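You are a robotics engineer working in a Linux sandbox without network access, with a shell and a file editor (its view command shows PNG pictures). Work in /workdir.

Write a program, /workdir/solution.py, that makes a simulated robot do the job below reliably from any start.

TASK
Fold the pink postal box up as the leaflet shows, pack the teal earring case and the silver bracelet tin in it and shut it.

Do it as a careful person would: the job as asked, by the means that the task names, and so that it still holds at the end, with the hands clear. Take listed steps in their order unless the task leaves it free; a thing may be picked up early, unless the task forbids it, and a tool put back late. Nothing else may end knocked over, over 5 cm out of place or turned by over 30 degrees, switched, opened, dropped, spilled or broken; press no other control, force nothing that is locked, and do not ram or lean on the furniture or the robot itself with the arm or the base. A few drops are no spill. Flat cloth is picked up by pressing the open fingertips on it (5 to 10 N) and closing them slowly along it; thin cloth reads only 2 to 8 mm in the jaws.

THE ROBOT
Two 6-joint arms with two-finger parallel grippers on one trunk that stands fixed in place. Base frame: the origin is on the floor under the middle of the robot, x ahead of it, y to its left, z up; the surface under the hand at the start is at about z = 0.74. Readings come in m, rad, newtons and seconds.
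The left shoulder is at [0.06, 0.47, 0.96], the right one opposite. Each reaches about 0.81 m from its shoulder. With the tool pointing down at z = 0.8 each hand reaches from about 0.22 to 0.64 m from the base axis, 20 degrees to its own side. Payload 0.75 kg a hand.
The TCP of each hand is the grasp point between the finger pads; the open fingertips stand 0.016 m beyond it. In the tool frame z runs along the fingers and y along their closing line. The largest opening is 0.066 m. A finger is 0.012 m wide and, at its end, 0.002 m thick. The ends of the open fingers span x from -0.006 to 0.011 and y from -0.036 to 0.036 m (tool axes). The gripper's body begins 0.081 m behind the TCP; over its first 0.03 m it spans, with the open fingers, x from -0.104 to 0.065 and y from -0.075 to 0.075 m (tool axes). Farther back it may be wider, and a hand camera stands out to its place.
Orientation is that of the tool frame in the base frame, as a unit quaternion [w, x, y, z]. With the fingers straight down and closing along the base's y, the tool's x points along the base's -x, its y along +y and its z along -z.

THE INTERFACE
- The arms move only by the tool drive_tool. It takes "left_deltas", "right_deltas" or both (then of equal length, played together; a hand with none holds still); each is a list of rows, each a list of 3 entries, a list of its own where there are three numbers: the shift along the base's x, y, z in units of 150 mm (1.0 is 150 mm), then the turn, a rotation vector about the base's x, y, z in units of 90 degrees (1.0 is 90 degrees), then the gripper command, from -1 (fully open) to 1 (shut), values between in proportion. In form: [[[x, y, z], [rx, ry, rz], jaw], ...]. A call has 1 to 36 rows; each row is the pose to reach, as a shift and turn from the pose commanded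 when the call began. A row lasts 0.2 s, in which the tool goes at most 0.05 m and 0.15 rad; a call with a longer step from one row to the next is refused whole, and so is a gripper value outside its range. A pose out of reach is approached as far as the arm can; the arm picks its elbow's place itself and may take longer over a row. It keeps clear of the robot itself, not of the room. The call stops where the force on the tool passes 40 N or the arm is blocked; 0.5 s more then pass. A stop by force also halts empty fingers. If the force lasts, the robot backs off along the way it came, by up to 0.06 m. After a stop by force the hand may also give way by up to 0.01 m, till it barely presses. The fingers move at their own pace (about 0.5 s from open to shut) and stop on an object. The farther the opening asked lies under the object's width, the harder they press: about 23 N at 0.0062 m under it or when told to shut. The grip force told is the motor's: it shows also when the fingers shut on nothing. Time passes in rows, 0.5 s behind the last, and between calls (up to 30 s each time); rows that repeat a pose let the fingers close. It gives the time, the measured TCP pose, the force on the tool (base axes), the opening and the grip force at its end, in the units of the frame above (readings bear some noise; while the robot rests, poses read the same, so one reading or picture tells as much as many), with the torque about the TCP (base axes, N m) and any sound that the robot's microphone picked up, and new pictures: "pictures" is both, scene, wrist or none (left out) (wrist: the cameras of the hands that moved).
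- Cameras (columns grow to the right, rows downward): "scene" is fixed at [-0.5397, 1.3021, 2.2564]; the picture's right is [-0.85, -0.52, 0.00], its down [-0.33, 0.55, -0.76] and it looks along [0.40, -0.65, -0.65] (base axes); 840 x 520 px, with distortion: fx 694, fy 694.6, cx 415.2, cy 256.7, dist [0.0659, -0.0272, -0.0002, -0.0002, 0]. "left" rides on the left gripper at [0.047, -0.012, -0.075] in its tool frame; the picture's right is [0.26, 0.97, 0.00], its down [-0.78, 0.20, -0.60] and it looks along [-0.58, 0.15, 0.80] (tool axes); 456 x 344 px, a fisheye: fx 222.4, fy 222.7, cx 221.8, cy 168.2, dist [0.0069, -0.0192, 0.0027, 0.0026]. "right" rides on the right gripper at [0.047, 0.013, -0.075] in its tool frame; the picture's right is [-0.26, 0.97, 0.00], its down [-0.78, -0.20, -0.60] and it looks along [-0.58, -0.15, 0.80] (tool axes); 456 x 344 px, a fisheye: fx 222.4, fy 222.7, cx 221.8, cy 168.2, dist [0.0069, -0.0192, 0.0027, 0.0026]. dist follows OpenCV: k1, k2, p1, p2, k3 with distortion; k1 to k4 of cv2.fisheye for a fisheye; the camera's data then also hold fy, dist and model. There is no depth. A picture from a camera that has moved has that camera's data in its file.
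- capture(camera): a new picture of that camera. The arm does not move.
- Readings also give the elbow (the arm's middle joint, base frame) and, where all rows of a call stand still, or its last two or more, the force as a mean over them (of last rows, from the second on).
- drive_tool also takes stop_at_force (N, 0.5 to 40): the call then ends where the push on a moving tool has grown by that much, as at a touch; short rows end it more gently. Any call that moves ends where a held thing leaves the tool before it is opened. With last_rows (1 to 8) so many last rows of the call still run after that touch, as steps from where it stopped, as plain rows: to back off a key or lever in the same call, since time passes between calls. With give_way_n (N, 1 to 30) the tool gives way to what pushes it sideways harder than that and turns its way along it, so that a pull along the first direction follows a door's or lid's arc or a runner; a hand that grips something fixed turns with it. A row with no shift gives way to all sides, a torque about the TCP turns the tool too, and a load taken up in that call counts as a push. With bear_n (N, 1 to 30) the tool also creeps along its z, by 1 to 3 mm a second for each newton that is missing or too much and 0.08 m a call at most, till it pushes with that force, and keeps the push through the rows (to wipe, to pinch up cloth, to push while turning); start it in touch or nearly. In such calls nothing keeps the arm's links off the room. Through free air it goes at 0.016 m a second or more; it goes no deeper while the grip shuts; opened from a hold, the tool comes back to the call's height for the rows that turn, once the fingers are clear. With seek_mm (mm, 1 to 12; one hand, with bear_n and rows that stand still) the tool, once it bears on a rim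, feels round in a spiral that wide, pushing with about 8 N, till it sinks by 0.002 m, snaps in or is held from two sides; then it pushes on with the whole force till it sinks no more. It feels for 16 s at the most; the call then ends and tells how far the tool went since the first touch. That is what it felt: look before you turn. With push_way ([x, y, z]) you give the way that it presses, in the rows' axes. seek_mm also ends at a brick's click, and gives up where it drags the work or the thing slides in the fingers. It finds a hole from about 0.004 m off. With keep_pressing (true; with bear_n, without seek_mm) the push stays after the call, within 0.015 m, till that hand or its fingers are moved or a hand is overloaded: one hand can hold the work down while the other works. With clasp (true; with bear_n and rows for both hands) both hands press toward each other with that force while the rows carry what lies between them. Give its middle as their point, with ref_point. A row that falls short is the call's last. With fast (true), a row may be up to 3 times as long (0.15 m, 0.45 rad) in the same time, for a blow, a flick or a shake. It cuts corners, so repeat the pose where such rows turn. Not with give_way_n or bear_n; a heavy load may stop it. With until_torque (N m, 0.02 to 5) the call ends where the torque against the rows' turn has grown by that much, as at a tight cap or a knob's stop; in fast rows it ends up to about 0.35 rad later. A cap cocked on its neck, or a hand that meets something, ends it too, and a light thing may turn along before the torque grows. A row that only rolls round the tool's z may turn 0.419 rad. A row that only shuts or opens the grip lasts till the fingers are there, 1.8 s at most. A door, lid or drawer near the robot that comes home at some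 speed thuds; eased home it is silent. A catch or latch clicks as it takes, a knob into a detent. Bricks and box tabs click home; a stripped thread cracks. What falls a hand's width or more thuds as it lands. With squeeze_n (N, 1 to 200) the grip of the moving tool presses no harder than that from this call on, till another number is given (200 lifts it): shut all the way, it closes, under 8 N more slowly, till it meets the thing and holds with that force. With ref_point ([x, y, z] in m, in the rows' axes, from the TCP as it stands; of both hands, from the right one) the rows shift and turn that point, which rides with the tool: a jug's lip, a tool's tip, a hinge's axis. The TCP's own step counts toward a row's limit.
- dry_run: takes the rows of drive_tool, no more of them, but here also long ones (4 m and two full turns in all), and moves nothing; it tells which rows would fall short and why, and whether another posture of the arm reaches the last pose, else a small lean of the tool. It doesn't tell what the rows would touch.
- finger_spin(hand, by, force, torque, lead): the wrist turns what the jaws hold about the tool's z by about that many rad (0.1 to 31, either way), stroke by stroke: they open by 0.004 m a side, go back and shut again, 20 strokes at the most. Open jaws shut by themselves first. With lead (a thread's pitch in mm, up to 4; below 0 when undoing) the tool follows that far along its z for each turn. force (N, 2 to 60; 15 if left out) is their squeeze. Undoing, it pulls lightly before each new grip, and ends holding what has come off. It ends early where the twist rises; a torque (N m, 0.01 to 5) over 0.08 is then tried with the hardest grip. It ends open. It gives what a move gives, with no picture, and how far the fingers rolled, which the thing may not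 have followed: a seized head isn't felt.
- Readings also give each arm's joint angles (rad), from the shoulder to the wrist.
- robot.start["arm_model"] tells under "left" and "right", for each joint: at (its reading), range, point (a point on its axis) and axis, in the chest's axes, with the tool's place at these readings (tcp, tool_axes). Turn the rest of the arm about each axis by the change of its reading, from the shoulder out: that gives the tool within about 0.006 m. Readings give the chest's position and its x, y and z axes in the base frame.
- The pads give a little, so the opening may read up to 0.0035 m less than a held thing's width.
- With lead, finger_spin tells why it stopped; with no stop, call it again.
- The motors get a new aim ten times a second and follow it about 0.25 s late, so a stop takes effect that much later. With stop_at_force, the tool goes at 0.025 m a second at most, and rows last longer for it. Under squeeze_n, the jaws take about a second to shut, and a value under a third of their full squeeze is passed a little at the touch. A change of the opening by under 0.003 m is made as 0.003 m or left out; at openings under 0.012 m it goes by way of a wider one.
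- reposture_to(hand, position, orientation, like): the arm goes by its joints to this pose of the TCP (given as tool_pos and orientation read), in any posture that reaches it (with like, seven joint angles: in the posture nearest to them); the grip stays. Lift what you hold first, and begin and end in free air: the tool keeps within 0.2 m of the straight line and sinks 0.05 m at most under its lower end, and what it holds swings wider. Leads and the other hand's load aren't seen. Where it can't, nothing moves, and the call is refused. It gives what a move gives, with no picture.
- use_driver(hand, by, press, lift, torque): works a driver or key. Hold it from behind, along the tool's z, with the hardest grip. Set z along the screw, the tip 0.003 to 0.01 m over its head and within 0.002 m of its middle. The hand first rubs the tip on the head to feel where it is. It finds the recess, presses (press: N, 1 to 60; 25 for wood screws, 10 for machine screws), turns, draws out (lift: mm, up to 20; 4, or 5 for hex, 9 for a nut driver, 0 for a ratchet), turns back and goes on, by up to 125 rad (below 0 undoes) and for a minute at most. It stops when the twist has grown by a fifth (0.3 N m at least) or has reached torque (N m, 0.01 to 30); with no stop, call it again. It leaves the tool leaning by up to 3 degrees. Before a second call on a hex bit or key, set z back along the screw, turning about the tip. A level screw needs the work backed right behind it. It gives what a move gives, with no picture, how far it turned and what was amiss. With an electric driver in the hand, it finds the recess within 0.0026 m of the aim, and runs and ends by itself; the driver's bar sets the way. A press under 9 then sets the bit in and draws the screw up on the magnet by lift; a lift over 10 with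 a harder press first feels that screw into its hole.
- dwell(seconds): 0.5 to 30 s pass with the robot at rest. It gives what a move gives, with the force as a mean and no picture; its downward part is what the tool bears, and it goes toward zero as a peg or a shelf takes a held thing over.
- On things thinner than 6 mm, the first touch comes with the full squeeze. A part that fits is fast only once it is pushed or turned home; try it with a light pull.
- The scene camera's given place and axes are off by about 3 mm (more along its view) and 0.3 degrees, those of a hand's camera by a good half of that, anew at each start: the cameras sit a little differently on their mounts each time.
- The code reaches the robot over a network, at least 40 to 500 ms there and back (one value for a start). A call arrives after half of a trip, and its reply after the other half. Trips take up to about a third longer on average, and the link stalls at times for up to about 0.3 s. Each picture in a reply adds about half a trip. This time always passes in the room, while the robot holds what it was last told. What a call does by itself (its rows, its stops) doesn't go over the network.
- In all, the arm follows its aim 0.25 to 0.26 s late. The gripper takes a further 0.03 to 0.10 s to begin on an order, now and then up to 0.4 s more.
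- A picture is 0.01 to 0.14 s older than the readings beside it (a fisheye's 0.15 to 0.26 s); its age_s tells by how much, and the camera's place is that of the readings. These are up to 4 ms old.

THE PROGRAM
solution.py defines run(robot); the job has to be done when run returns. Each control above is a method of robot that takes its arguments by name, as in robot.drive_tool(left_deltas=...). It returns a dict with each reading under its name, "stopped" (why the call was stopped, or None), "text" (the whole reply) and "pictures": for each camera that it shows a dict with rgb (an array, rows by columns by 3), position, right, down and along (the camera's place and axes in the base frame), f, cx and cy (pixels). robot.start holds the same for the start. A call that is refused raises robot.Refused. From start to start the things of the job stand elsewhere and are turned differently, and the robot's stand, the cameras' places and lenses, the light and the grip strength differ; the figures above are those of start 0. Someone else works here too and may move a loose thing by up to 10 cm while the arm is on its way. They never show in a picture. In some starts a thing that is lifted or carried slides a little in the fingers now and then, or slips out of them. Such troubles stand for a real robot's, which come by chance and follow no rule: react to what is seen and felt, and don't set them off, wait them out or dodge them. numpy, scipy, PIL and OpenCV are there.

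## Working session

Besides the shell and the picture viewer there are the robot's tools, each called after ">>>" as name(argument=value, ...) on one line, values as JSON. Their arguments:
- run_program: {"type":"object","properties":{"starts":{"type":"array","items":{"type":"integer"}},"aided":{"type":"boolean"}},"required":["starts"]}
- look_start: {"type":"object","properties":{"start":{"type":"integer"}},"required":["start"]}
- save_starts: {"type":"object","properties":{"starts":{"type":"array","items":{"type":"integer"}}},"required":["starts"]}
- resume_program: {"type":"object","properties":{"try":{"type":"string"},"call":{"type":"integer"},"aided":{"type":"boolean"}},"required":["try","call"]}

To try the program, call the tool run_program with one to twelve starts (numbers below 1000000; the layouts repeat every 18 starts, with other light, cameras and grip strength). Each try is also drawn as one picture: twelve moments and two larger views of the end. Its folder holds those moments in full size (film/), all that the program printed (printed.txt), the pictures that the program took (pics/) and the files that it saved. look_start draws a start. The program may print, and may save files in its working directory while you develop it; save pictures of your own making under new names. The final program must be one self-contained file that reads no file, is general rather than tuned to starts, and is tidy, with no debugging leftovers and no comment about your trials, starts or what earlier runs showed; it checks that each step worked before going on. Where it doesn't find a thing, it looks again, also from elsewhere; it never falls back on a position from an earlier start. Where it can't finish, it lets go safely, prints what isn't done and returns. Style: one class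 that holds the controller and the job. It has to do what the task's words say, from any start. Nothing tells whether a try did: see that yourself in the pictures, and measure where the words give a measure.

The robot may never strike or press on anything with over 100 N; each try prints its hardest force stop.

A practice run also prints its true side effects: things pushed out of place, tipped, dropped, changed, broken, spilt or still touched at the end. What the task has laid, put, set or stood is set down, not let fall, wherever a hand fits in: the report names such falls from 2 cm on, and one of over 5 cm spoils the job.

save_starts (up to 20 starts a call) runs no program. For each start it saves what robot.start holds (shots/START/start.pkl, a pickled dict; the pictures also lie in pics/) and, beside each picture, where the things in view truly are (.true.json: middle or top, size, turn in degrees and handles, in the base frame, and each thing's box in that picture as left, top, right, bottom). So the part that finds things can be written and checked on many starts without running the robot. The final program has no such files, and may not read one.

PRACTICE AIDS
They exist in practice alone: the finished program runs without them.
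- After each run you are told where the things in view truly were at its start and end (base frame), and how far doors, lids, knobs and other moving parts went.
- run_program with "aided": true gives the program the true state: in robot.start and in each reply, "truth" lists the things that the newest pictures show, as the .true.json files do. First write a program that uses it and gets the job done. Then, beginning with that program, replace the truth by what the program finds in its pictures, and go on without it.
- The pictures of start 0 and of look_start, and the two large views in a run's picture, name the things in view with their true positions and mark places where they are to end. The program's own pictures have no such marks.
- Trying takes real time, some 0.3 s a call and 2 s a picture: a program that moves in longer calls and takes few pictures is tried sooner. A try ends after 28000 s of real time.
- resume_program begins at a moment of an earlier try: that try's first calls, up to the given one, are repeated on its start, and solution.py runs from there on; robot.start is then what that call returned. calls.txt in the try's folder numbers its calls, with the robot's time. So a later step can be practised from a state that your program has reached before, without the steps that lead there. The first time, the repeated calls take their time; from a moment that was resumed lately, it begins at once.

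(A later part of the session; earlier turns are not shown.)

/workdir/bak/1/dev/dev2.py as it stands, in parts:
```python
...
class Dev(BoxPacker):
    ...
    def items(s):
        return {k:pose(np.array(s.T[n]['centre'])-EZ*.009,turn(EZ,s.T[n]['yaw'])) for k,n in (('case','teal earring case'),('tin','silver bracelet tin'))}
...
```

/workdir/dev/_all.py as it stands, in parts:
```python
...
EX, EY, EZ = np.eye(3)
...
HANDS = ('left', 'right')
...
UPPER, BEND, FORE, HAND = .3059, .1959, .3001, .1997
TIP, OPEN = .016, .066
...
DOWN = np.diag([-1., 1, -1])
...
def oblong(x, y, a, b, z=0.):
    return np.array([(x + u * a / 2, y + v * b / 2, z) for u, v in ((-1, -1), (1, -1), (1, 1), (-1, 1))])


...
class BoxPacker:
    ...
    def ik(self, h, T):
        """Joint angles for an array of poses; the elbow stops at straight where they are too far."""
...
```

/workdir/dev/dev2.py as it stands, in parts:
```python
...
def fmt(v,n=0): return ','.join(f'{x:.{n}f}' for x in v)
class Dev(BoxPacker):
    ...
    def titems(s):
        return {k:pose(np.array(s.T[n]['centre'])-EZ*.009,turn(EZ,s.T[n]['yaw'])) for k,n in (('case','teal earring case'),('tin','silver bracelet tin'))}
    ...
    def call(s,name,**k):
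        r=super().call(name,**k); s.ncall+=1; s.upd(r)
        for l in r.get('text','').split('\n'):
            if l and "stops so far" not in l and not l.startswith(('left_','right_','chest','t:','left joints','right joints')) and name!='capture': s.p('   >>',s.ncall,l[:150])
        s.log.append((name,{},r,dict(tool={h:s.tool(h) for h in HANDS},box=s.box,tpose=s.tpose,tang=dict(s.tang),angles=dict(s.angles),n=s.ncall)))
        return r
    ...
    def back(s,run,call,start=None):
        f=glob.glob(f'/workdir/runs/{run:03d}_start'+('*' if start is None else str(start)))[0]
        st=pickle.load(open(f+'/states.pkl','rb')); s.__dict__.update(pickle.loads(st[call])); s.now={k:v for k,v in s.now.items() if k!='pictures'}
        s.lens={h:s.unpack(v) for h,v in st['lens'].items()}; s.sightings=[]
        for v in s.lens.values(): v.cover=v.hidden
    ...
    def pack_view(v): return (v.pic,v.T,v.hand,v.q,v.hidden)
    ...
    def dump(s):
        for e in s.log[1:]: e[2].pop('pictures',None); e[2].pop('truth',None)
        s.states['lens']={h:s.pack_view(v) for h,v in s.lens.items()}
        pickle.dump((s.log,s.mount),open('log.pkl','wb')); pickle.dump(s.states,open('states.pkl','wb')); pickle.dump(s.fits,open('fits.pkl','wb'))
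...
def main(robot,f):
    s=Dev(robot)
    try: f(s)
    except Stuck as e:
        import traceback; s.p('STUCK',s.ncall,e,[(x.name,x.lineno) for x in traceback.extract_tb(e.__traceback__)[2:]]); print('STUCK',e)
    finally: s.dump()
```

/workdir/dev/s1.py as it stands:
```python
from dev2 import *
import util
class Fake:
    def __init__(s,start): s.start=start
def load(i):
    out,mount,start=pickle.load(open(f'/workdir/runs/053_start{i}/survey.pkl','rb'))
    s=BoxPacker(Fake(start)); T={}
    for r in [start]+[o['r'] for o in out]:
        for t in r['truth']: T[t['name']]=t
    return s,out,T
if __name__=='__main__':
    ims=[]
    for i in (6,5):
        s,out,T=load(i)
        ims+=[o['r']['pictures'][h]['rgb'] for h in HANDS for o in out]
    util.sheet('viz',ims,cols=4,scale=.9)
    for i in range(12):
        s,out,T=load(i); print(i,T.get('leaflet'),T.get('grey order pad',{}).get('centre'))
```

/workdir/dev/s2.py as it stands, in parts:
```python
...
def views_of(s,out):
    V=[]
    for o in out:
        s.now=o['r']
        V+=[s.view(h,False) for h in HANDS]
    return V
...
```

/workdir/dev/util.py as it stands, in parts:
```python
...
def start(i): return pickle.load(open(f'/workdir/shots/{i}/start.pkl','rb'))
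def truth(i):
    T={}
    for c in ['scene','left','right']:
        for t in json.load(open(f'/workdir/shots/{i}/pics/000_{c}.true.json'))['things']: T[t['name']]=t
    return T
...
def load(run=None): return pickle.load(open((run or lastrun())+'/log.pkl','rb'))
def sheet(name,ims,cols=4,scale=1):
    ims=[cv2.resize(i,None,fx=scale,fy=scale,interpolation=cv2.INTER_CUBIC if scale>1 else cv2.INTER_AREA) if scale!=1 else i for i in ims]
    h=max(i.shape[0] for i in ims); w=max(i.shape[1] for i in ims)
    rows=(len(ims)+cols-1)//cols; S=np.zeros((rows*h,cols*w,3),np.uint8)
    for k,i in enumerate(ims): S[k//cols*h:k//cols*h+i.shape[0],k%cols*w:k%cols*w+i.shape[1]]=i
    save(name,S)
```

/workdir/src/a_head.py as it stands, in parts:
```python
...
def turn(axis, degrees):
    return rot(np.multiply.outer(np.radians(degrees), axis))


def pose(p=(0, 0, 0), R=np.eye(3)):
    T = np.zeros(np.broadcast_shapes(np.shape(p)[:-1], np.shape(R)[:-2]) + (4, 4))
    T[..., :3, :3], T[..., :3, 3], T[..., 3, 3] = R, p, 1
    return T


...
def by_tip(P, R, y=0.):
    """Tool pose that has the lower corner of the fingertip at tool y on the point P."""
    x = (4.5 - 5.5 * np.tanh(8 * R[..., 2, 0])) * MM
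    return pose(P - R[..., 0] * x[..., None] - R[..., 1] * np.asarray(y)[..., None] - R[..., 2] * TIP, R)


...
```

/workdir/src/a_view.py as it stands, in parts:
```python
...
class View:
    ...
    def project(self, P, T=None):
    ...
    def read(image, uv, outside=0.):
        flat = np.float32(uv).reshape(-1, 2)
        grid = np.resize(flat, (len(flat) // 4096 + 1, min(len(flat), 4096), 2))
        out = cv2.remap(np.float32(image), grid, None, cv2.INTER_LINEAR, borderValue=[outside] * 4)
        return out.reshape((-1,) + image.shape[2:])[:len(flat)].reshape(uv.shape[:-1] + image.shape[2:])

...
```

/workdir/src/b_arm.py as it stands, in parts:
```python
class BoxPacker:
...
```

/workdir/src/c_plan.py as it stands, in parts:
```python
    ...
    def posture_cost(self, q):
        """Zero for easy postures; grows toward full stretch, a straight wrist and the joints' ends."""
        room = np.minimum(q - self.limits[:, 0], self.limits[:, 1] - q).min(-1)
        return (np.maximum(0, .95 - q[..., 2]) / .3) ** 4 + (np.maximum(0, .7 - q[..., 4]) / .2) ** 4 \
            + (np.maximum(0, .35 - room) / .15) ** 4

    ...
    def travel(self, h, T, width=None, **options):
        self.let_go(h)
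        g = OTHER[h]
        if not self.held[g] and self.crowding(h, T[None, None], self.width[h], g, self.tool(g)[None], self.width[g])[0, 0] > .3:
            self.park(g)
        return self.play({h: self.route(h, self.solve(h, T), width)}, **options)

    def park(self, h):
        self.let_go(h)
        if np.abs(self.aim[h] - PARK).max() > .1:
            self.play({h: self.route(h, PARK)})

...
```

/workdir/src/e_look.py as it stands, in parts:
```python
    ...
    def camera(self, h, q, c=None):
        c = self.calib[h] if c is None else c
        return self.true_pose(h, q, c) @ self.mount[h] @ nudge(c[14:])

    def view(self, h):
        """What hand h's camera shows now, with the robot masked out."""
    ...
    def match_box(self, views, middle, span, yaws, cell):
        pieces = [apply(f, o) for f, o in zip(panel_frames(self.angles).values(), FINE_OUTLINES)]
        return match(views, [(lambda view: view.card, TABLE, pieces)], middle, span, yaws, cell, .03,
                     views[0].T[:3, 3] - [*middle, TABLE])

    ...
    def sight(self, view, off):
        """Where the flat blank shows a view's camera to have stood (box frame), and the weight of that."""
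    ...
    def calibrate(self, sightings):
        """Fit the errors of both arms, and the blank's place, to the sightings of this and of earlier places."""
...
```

```bash
cd /workdir; cat > solution.py <<'E'
import sys; sys.path.insert(0,'/workdir/dev')
from dev2 import *
def job(s):
    s.back(54,498); s.quiet=False
    s.park('left'); out=[]
    for z,dx in ((.17,0),(.11,0),(.07,0)):
      for k in ('case','tin'):
        s.call('capture',camera='scene')
        I=s.titems()[k]
        T=pose(I[:3,3]+EZ*z,DOWN)
        s.travel('right',T,OPEN,pictures='wrist'); out.append((s.pack_view(s.view('right')),s.titems()))
    pickle.dump(out,open('items.pkl','wb'))
def run(robot): main(robot,job)
E
```

```text
(no output)
```

>>> resume_program(try="054_start3", call=498, aided=true)

```text
start 3: the program ran to its end; ended at 1314 s after 13 calls; force stops 3, the hardest at 40 N; side effects: none; picture: runs/056_start3/film.png
truly, at the start (base frame, m): pink postal box middle [0.387, 0.05, 0.741], turned 160.0 degrees; teal earring case middle [0.391, -0.354, 0.757], turned 170.0 degrees; pink postal box inside top [0.387, 0.048, 0.743], turned 160.0 degrees; silver bracelet tin middle [0.366, -0.441, 0.757], turned 164.0 degrees; pink postal box back wall middle [0.356, -0.035, 0.741], turned to -0.0 degrees (shut 90.0, open 0.0); grey order pad middle [0.378, -0.398, 0.744], turned 164.0 degrees; pink postal box right side middle [0.279, 0.09, 0.741], turned to -0.0 degrees (shut 90.0, open 0.0); pink postal box right back ear middle [0.248, 0.008, 0.741], turned to 0.0 degrees (shut 90.0, open 0.0); pink postal box front wall middle [0.419, 0.135, 0.741], turned to -0.0 degrees (shut 90.0, open 0.0); pink postal box left side middle [0.496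, 0.01, 0.741], turned to -0.0 degrees (shut 90.0, open 0.0); pink postal box lid flap middle [0.298, -0.191, 0.741], turned to -0.0 degrees (shut 90.0, open 0.0); pink postal box lid middle [0.326, -0.115, 0.741], turned to -0.0 degrees (shut 90.0, open 0.0); pink postal box right front ear middle [0.309, 0.172, 0.741], turned to -0.0 degrees (shut 90.0, open 0.0); pink postal box left back ear middle [0.465, -0.072, 0.741], turned to 0.0 degrees (shut 90.0, open 0.0); pink postal box wall top middle [0.43, 0.165, 0.741], turned to -0.0 degrees (shut 90.0, open 0.0); pink postal box left lid wing middle [0.421, -0.154, 0.741], turned to 0.0 degrees (shut 90.0, open 0.0)
truly, at the end (base frame, m): pink postal box middle [0.322, 0.046, 0.741], turned -164.0 degrees; teal earring case middle [0.391, -0.354, 0.757], turned 170.0 degrees; pink postal box inside top [0.322, 0.044, 0.743], turned -164.0 degrees; silver bracelet tin middle [0.366, -0.441, 0.757], turned 164.0 degrees; grey order pad middle [0.378, -0.398, 0.744], turned 164.0 degrees; pink postal box lid flap middle [0.377, -0.145, 0.868], turned to 41.4 degrees (shut 90.0, open 0.0); pink postal box lid middle [0.365, -0.104, 0.805], turned to 17.8 degrees (shut 90.0, open 0.0); pink postal box right lid wing middle [0.284, -0.114, 0.822], turned to 95.1 degrees (shut 90.0, open 0.0); pink postal box left lid wing middle [0.438, -0.07, 0.822], turned to 96.0 degrees (shut 90.0, open 0.0); pink postal box back wall middle [0.346, -0.039, 0.754], turned to 25.5 degrees (shut 90.0, open 0.0); pink postal box wall top middle [0.305, 0.102, 0.8], turned to 81.7 degrees (shut 90.0, open 0.0); pink postal box right back ear middle [0.283, -0.029, 0.771], turned to 84.6 degrees (shut 90.0, open 0.0); leaflet middle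 [0.683, -0.132, 0.873], turned -91.0 degrees; pink postal box left front ear middle [0.36, 0.118, 0.771], turned to 89.6 degrees (shut 90.0, open 0.0); pink postal box front wall middle [0.304, 0.105, 0.771], turned to 89.6 degrees (shut 90.0, open 0.0); pink postal box inner wall middle [0.306, 0.098, 0.772], turned to 97.6 degrees (shut 90.0, open 0.0)
truly, parts that move: pink postal box back wall turns from 90 (shut) to 0 (open) degrees: -0 at the start, -0.2 to 62 on the way, 25.5 at the end; pink postal box right side turns from 90 (shut) to 0 (open) degrees: -0 at the start, -0 to 90 on the way, 88.7 at the end; pink postal box right back ear turns from 90 (shut) to 0 (open) degrees: 0 at the start, 0 to 87.3 on the way, 84.6 at the end; pink postal box front wall turns from 90 (shut) to 0 (open) degrees: -0 at the start, -0 to 95.8 on the way, 89.6 at the end; pink postal box left side turns from 90 (shut) to 0 (open) degrees: -0 at the start, -0 to 90 on the way, 89.4 at the end; pink postal box lid flap turns from 90 (shut) to 0 (open) degrees: -0 at the start, -0.2 to 98.3 on the way, 41.4 at the end; pink postal box lid turns from 90 (shut) to 0 (open) degrees: -0 at the start, -0.1 to 24.8 on the way, 17.8 at the end; pink postal box right front ear turns from 90 (shut) to 0 (open) degrees: -0 at the start, -0 to 124.2 on the way, 89.9 at the end
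```

```bash
cd /workdir/dev; python - <<'E'
from dev2 import *
import util, json
out=pickle.load(open('/workdir/runs/056_start3/items.pkl','rb'))
util.sheet('viz',[o[0][0]['rgb'] for o in out],cols=3,scale=1)
for t in json.load(open('/workdir/shots/0/pics/000_scene.true.json'))['things']:
    if 'postal' not in t['name']: print(t)
E
```

```text
{'name': 'teal earring case', 'centre': [0.464, -0.348, 0.757], 'size': [0.054, 0.054, 0.018], 'yaw': 91.0, 'tilt': 0, 'foot_top_z': [0.748, 0.766], 'box': [404, 219, 424, 235]}
{'name': 'silver bracelet tin', 'centre': [0.374, -0.34, 0.757], 'size': [0.056, 0.056, 0.018], 'yaw': 85.0, 'tilt': 0, 'foot_top_z': [0.748, 0.766], 'box': [427, 230, 443, 243]}
{'name': 'grey order pad', 'centre': [0.419, -0.344, 0.744], 'size': [0.1, 0.18, 0.008], 'yaw': 85.0, 'tilt': 0, 'foot_top_z': [0.74, 0.748], 'box': [396, 218, 453, 252]}
```

View /workdir/pics/viz.png

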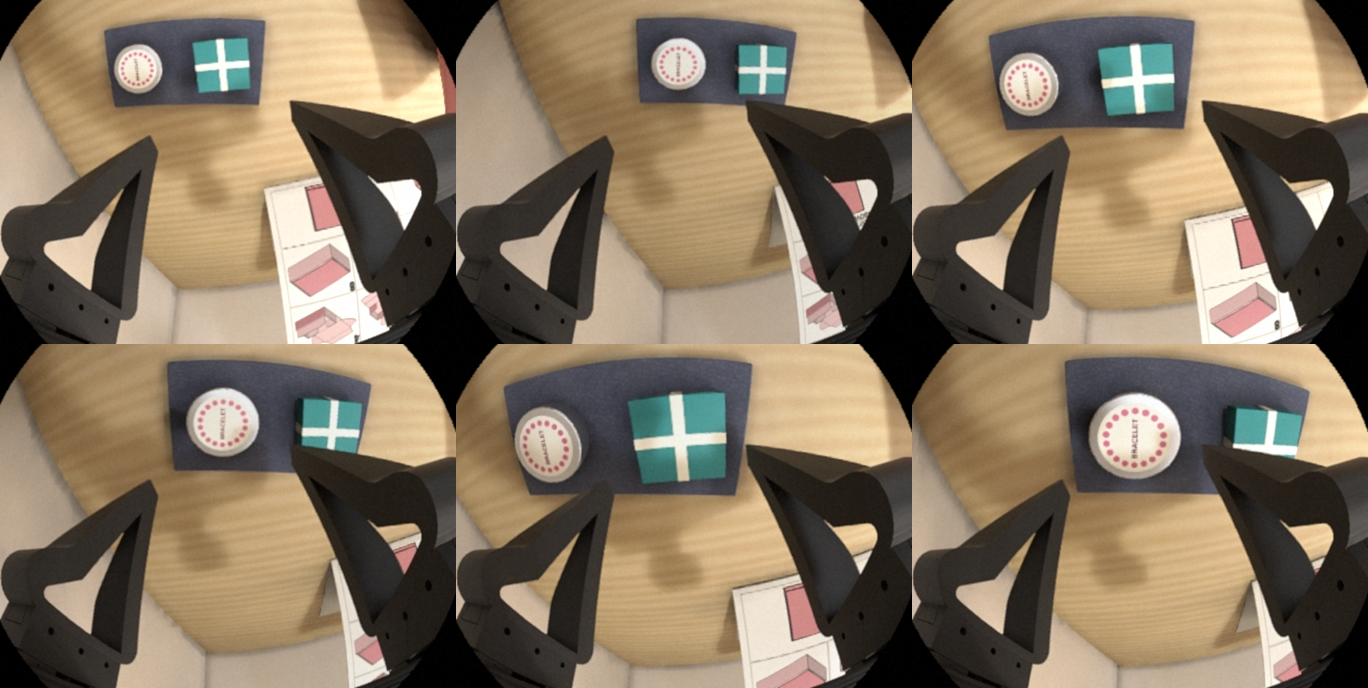

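```bash
cd /workdir/dev; python - <<'E'
from dev2 import *
import util, s1
for i in range(18):
    s=BoxPacker(s1.Fake(util.start(i))); T=util.truth(i); txt=f'{i:2d} box {fmt(T["pink postal box"]["centre"][:2],2)},{T["pink postal box"]["yaw"]%360:.0f}'
    for k,n in (('case','teal earring case'),('tin','silver bracelet tin')):
        if n not in T: txt+=' none'; continue
        I=pose(np.array(T[n]['centre'])-EZ*.009,turn(EZ,T[n]['yaw']))
        grid=np.array(list(product(range(0,360,90 if k=='case' else 15),range(-60,61,5))),float)
        P=I@by_tip(EZ*.003,turn(EZ,grid[:,0])@DOWN@turn(EY,grid[:,1]))
        txt+=f' | {k} {fmt(I[:2,3],2)},{T[n]["yaw"]:.0f}'
        for h in HANDS:
            c=s.posture_cost(s.ik(h,P)); ok=c<3
            if ok.any(): j=np.flatnonzero(ok)[np.abs(grid[ok,1]).argmin()]; txt+=f' {h[0]}:{grid[j,1]:.0f}'
            else: txt+=f' {h[0]}:-({c.min():.0f})'
    print(txt)
E
```

```text
 0 box 0.35,0.07,156 | case 0.46,-0.35,91 l:-(159) r:0 | tin 0.37,-0.34,85 l:-(159) r:0
 1 box 0.43,0.06,198 | case 0.40,-0.39,26 l:-(159) r:0 | tin 0.37,-0.30,20 l:-(159) r:0
 2 box 0.43,0.09,196 | case 0.32,-0.43,-34 l:-(160) r:0 | tin 0.38,-0.36,-40 l:-(159) r:0
 3 box 0.39,0.05,160 | case 0.39,-0.35,170 l:-(159) r:0 | tin 0.37,-0.44,164 l:-(160) r:0
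 4 box 0.32,0.15,199 | case 0.66,-0.18,65 l:-(159) r:-(4) | tin 0.58,-0.13,59 l:-(158) r:15
 5 box 0.41,0.03,175 | case 0.46,-0.37,115 l:-(159) r:0 | tin 0.37,-0.40,109 l:-(159) r:0
 6 box 0.30,0.16,223 | case 0.57,-0.16,-50 l:-(159) r:-10 | tin 0.64,-0.11,-56 l:-(159) r:-(4)
 7 box 0.38,0.04,152 | case 0.44,-0.36,113 l:-(159) r:0 | tin 0.36,-0.38,107 l:-(159) r:0
 8 box 0.45,0.04,190 | case 0.36,-0.30,-132 l:-(159) r:0 | tin 0.43,-0.37,-138 l:-(159) r:0
 9 box 0.41,0.03,143 | case 0.51,-0.36,69 l:-(159) r:0 | tin 0.43,-0.32,63 l:-(159) r:0
10 box 0.37,0.21,191 | case 0.65,-0.13,81 l:-(158) r:-(8) | tin 0.56,-0.11,75 l:-(111) r:15
11 box 0.36,0.20,207 | case 0.62,-0.09,-139 l:-(158) r:35 | tin 0.67,-0.17,-145 l:-(159) r:35
12 box 0.32,0.15,248 | case 0.60,-0.18,-98 l:-(159) r:-15 | tin 0.69,-0.21,-104 l:-(159) r:-35
13 box 0.32,0.14,229 | case 0.66,-0.15,71 l:-(159) r:-(22) | tin 0.58,-0.11,65 l:-(158) r:20
14 box 0.34,0.10,204 | case 0.67,-0.17,180 l:-(159) r:40 | tin 0.66,-0.26,174 l:-(160) r:20
15 box 0.32,0.17,239 | case 0.66,-0.16,74 l:-(159) r:-(18) | tin 0.58,-0.12,68 l:-(158) r:15
16 box 0.35,0.16,224 | case 0.57,-0.12,-69 l:-(158) r:-15 | tin 0.66,-0.10,-75 l:-(159) r:-(8)
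17 box 0.30,0.27,202 | case 0.58,-0.13,-24 l:-(158) r:15 | tin 0.62,-0.06,-30 l:-(154) r:-(7)
```

```bash
cd /workdir/dev; python - <<'E'
from dev2 import *
import util, s1
for i,k,n in ((13,'case','teal earring case'),(16,'tin','silver bracelet tin'),(10,'case','teal earring case')):
    s=BoxPacker(s1.Fake(util.start(i))); T=util.truth(i)
    print(i,s.shoulder['right'],T[n]['centre'],T[n]['yaw'])
    if i==13: print(s.limits.T)
    I=pose(np.array(T[n]['centre'])-EZ*.009,turn(EZ,T[n]['yaw']))
    for lean in (30,40,50,60,70):
        grid=np.array(list(product(range(0,360,90 if k=='case' else 15),(lean,-lean))),float)
        P=I@by_tip(EZ*.003,turn(EZ,grid[:,0])@DOWN@turn(EY,grid[:,1]))
        q=s.ik('right',P); c=s.posture_cost(q); j=c.argmin(); print('  ',grid[j],q[j],c[j].round(1), np.linalg.norm(P[j,:3,3]-HAND*P[j,:3,2]-s.shoulder['right']).round(3))
E
```

```text
13 [ 0.0599 -0.4701  0.96  ] [0.663, -0.146, 0.757] 71.0
[[-3.0543 -1.8151  0.0349 -3.0543 -1.8326 -3.0543]
 [ 3.0543  1.2217  3.1067  3.0543  2.1991  3.0543]]
   [180. -30.] [ 0.5818  1.3975  0.1959 -0.336   1.9564  2.4217] 190.9 0.761
   [180.  40.] [0.334  1.2379 0.6198 0.6822 0.9304 1.9167] 37.0 0.592
   [180.  50.] [0.2975 1.1985 0.7957 0.9964 0.8298 1.6117] 22.6 0.579
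   [  0. -60.] [ 0.2729  1.2056  0.8658  1.294   0.8342 -1.7973] 24.6 0.572
   [  0. -70.] [ 0.247   1.2508  0.897   1.5627  0.9056 -2.0401] 40.8 0.569
16 [ 0.0601 -0.4699  0.9602] [0.657, -0.098, 0.757] -75.0
   [285.  30.] [ 0.5632  1.2385  0.5456 -0.0267  0.8345 -3.0893] 46.7 0.597
   [300.  40.] [0.5024 1.1149 0.8744 0.3802 0.5048 2.586 ] 7.8 0.571
   [315.  50.] [0.4193 1.1443 0.9107 1.0137 0.5588 1.7678] 11.2 0.568
   [135. -60.] [ 0.4009  1.1425  1.003   1.4869  0.5508 -1.8331] 10.9 0.557
   [120. -70.] [ 0.4689  1.104   1.2321  2.4753  0.4929 -2.6474] 6.9 0.526
10 [ 0.0601 -0.4701  0.9598] [0.648, -0.132, 0.757] 81.0
   [90. 30.] [ 0.6344  1.2612  0.4981 -0.4255  1.0386 -2.1959] 50.6 0.599
   [90. 40.] [ 0.6724  1.1524  0.7951 -0.7091  0.8156 -1.9132] 12.3 0.579
   [90. 50.] [ 0.7076  1.1275  0.9448 -1.0626  0.7304 -1.5669] 8.5 0.564
   [270. -60.] [ 0.7315  1.1383  1.0106 -1.3936  0.7517  1.8821] 10.0 0.556
   [270. -70.] [ 0.7567  1.1847  1.0439 -1.6781  0.8456  2.1492] 18.9 0.552
```

```bash
cd /workdir/dev; cat s2.py | head -14; python - <<'E'
from s3 import *
ims=[]; keep={}
for i in range(12):
    s,out,T=load(i); V=views_of(s,out)
    s.box,sc=s.match_box(V,(.45,0),(.3,.55),np.radians(np.arange(0,360,5)),.008); s.note=lambda *a:None
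    s.calibrate([x for v in V for x in s.sight(v,.006)])
    for v in V: v.T=s.camera(v.hand,v.q)
    keep[i]=([Dev.pack_view(v) for v in V],T)
    c=(np.array(T['teal earring case']['centre'])+T['silver bracelet tin']['centre'])/2
    def good(v):
        uv=v.project(c+oblong(0,0,.12,.12)); return -v.read(v.hidden,uv,1).sum()-np.linalg.norm(v.T[:3,3]-c)
    v=max(V,key=good)
    g=np.stack(np.meshgrid(np.arange(-.1,.1,.001),np.arange(.1,-.1,-.001),[0.]),-1)[:,:,0]+c+EZ*.009
    uv=v.project(g); rgb=np.uint8(v.read(v.pic['rgb'],uv))
    m=np.uint8(255*np.dstack([v.read(np.maximum(v.card,0),uv),v.read(v.teal,uv),v.read(v.wood,uv)]))
    ims+=[rgb,m]
pickle.dump(keep,open('sviews.pkl','wb'))
util.sheet('viz',ims,cols=6,scale=1)
E
```

```text
from s1 import *
def views_of(s,out):
    V=[]
    for o in out:
        s.now=o['r']
        V+=[s.view(h,False) for h in HANDS]
    return V
def top(V,z=TABLE,cell=.004):
    X,Y=np.meshgrid(np.arange(1.0,0.1,-cell),np.arange(.7,-.7,-cell),indexing='ij'); P=np.dstack([X,Y,X*0+z])
    t=sum(v.read(np.dstack([v.pic['rgb'],np.ones_like(v.red)])*(1-v.hidden[...,None]),v.project(P)) for v in V)
    return np.uint8(t[...,:3]/(t[...,3:]+1e-3))
def poly(im,P,c,cell=.004): cv2.polylines(im,[np.int32(np.c_[.7-P[:,1],1-P[:,0]]/cell*8)],True,c,1,cv2.LINE_AA,3)
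def tbox(T): b=T['pink postal box']; return flat_pose(*b['centre'][:2],np.radians(b['yaw']))
def err(A,B): d=inv(B)@A; return f'{d[0,3]*1e3:.0f},{d[1,3]*1e3:.0f},{np.degrees(heading(d)):.1f}'Traceback (most recent call last):
  File "<stdin>", line 4, in <module>
  File "/workdir/dev/s2.py", line 6, in views_of
    V+=[s.view(h,False) for h in HANDS]
        ~~~~~~^^^^^^^^^
TypeError: BoxPacker.view() takes 2 positional arguments but 3 were given
```

View /workdir/pics/viz.png

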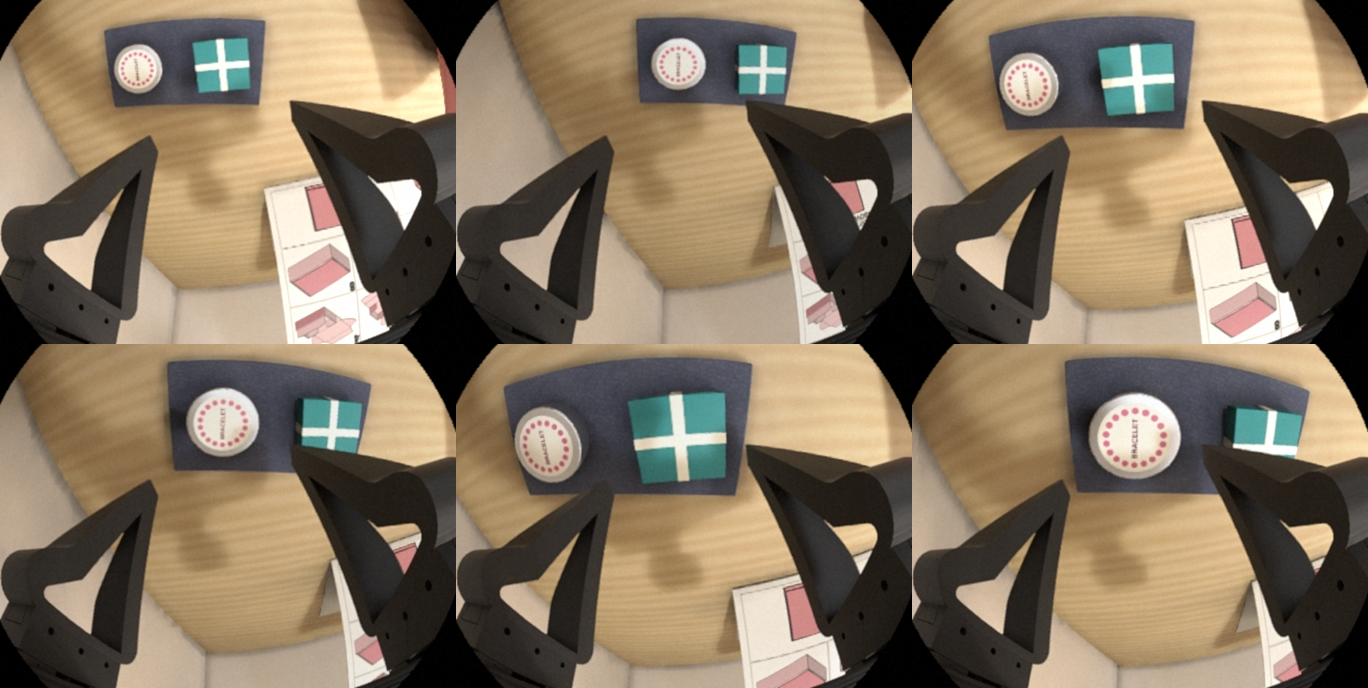

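```bash
cd /workdir/dev; sed -i 's/s.view(h,False)/s.view(h)/' s2.py; cat > s4.py <<'E'
from s3 import *
ims=[]; keep={}
for i in range(12):
    s,out,T=load(i); V=views_of(s,out)
    s.box,sc=s.match_box(V,(.45,0),(.3,.55),np.radians(np.arange(0,360,5)),.008); s.note=lambda *a:None
    s.calibrate([x for v in V for x in s.sight(v,.006)])
    for v in V: v.T=s.camera(v.hand,v.q)
    keep[i]=([Dev.pack_view(v) for v in V],T)
    c=(np.array(T['teal earring case']['centre'])+T['silver bracelet tin']['centre'])/2
    def good(v):
        uv=v.project(c+oblong(0,0,.12,.12)); return -v.read(v.hidden,uv,1).sum()-np.linalg.norm(v.T[:3,3]-c)
    v=max(V,key=good)
    g=np.stack(np.meshgrid(np.arange(-.1,.1,.001),np.arange(.1,-.1,-.001),[0.]),-1)[:,:,0]+c+EZ*.009
    uv=v.project(g); rgb=np.uint8(v.read(v.pic['rgb'],uv))
    m=np.uint8(255*np.dstack([v.read(np.maximum(v.card,0),uv),v.read(v.teal,uv),v.read(v.wood,uv)]))
    ims+=[rgb,m]
pickle.dump(keep,open('sviews.pkl','wb'))
util.sheet('viz',ims,cols=6,scale=1)
E
python s4.py && echo ok
```

```text
ok
```

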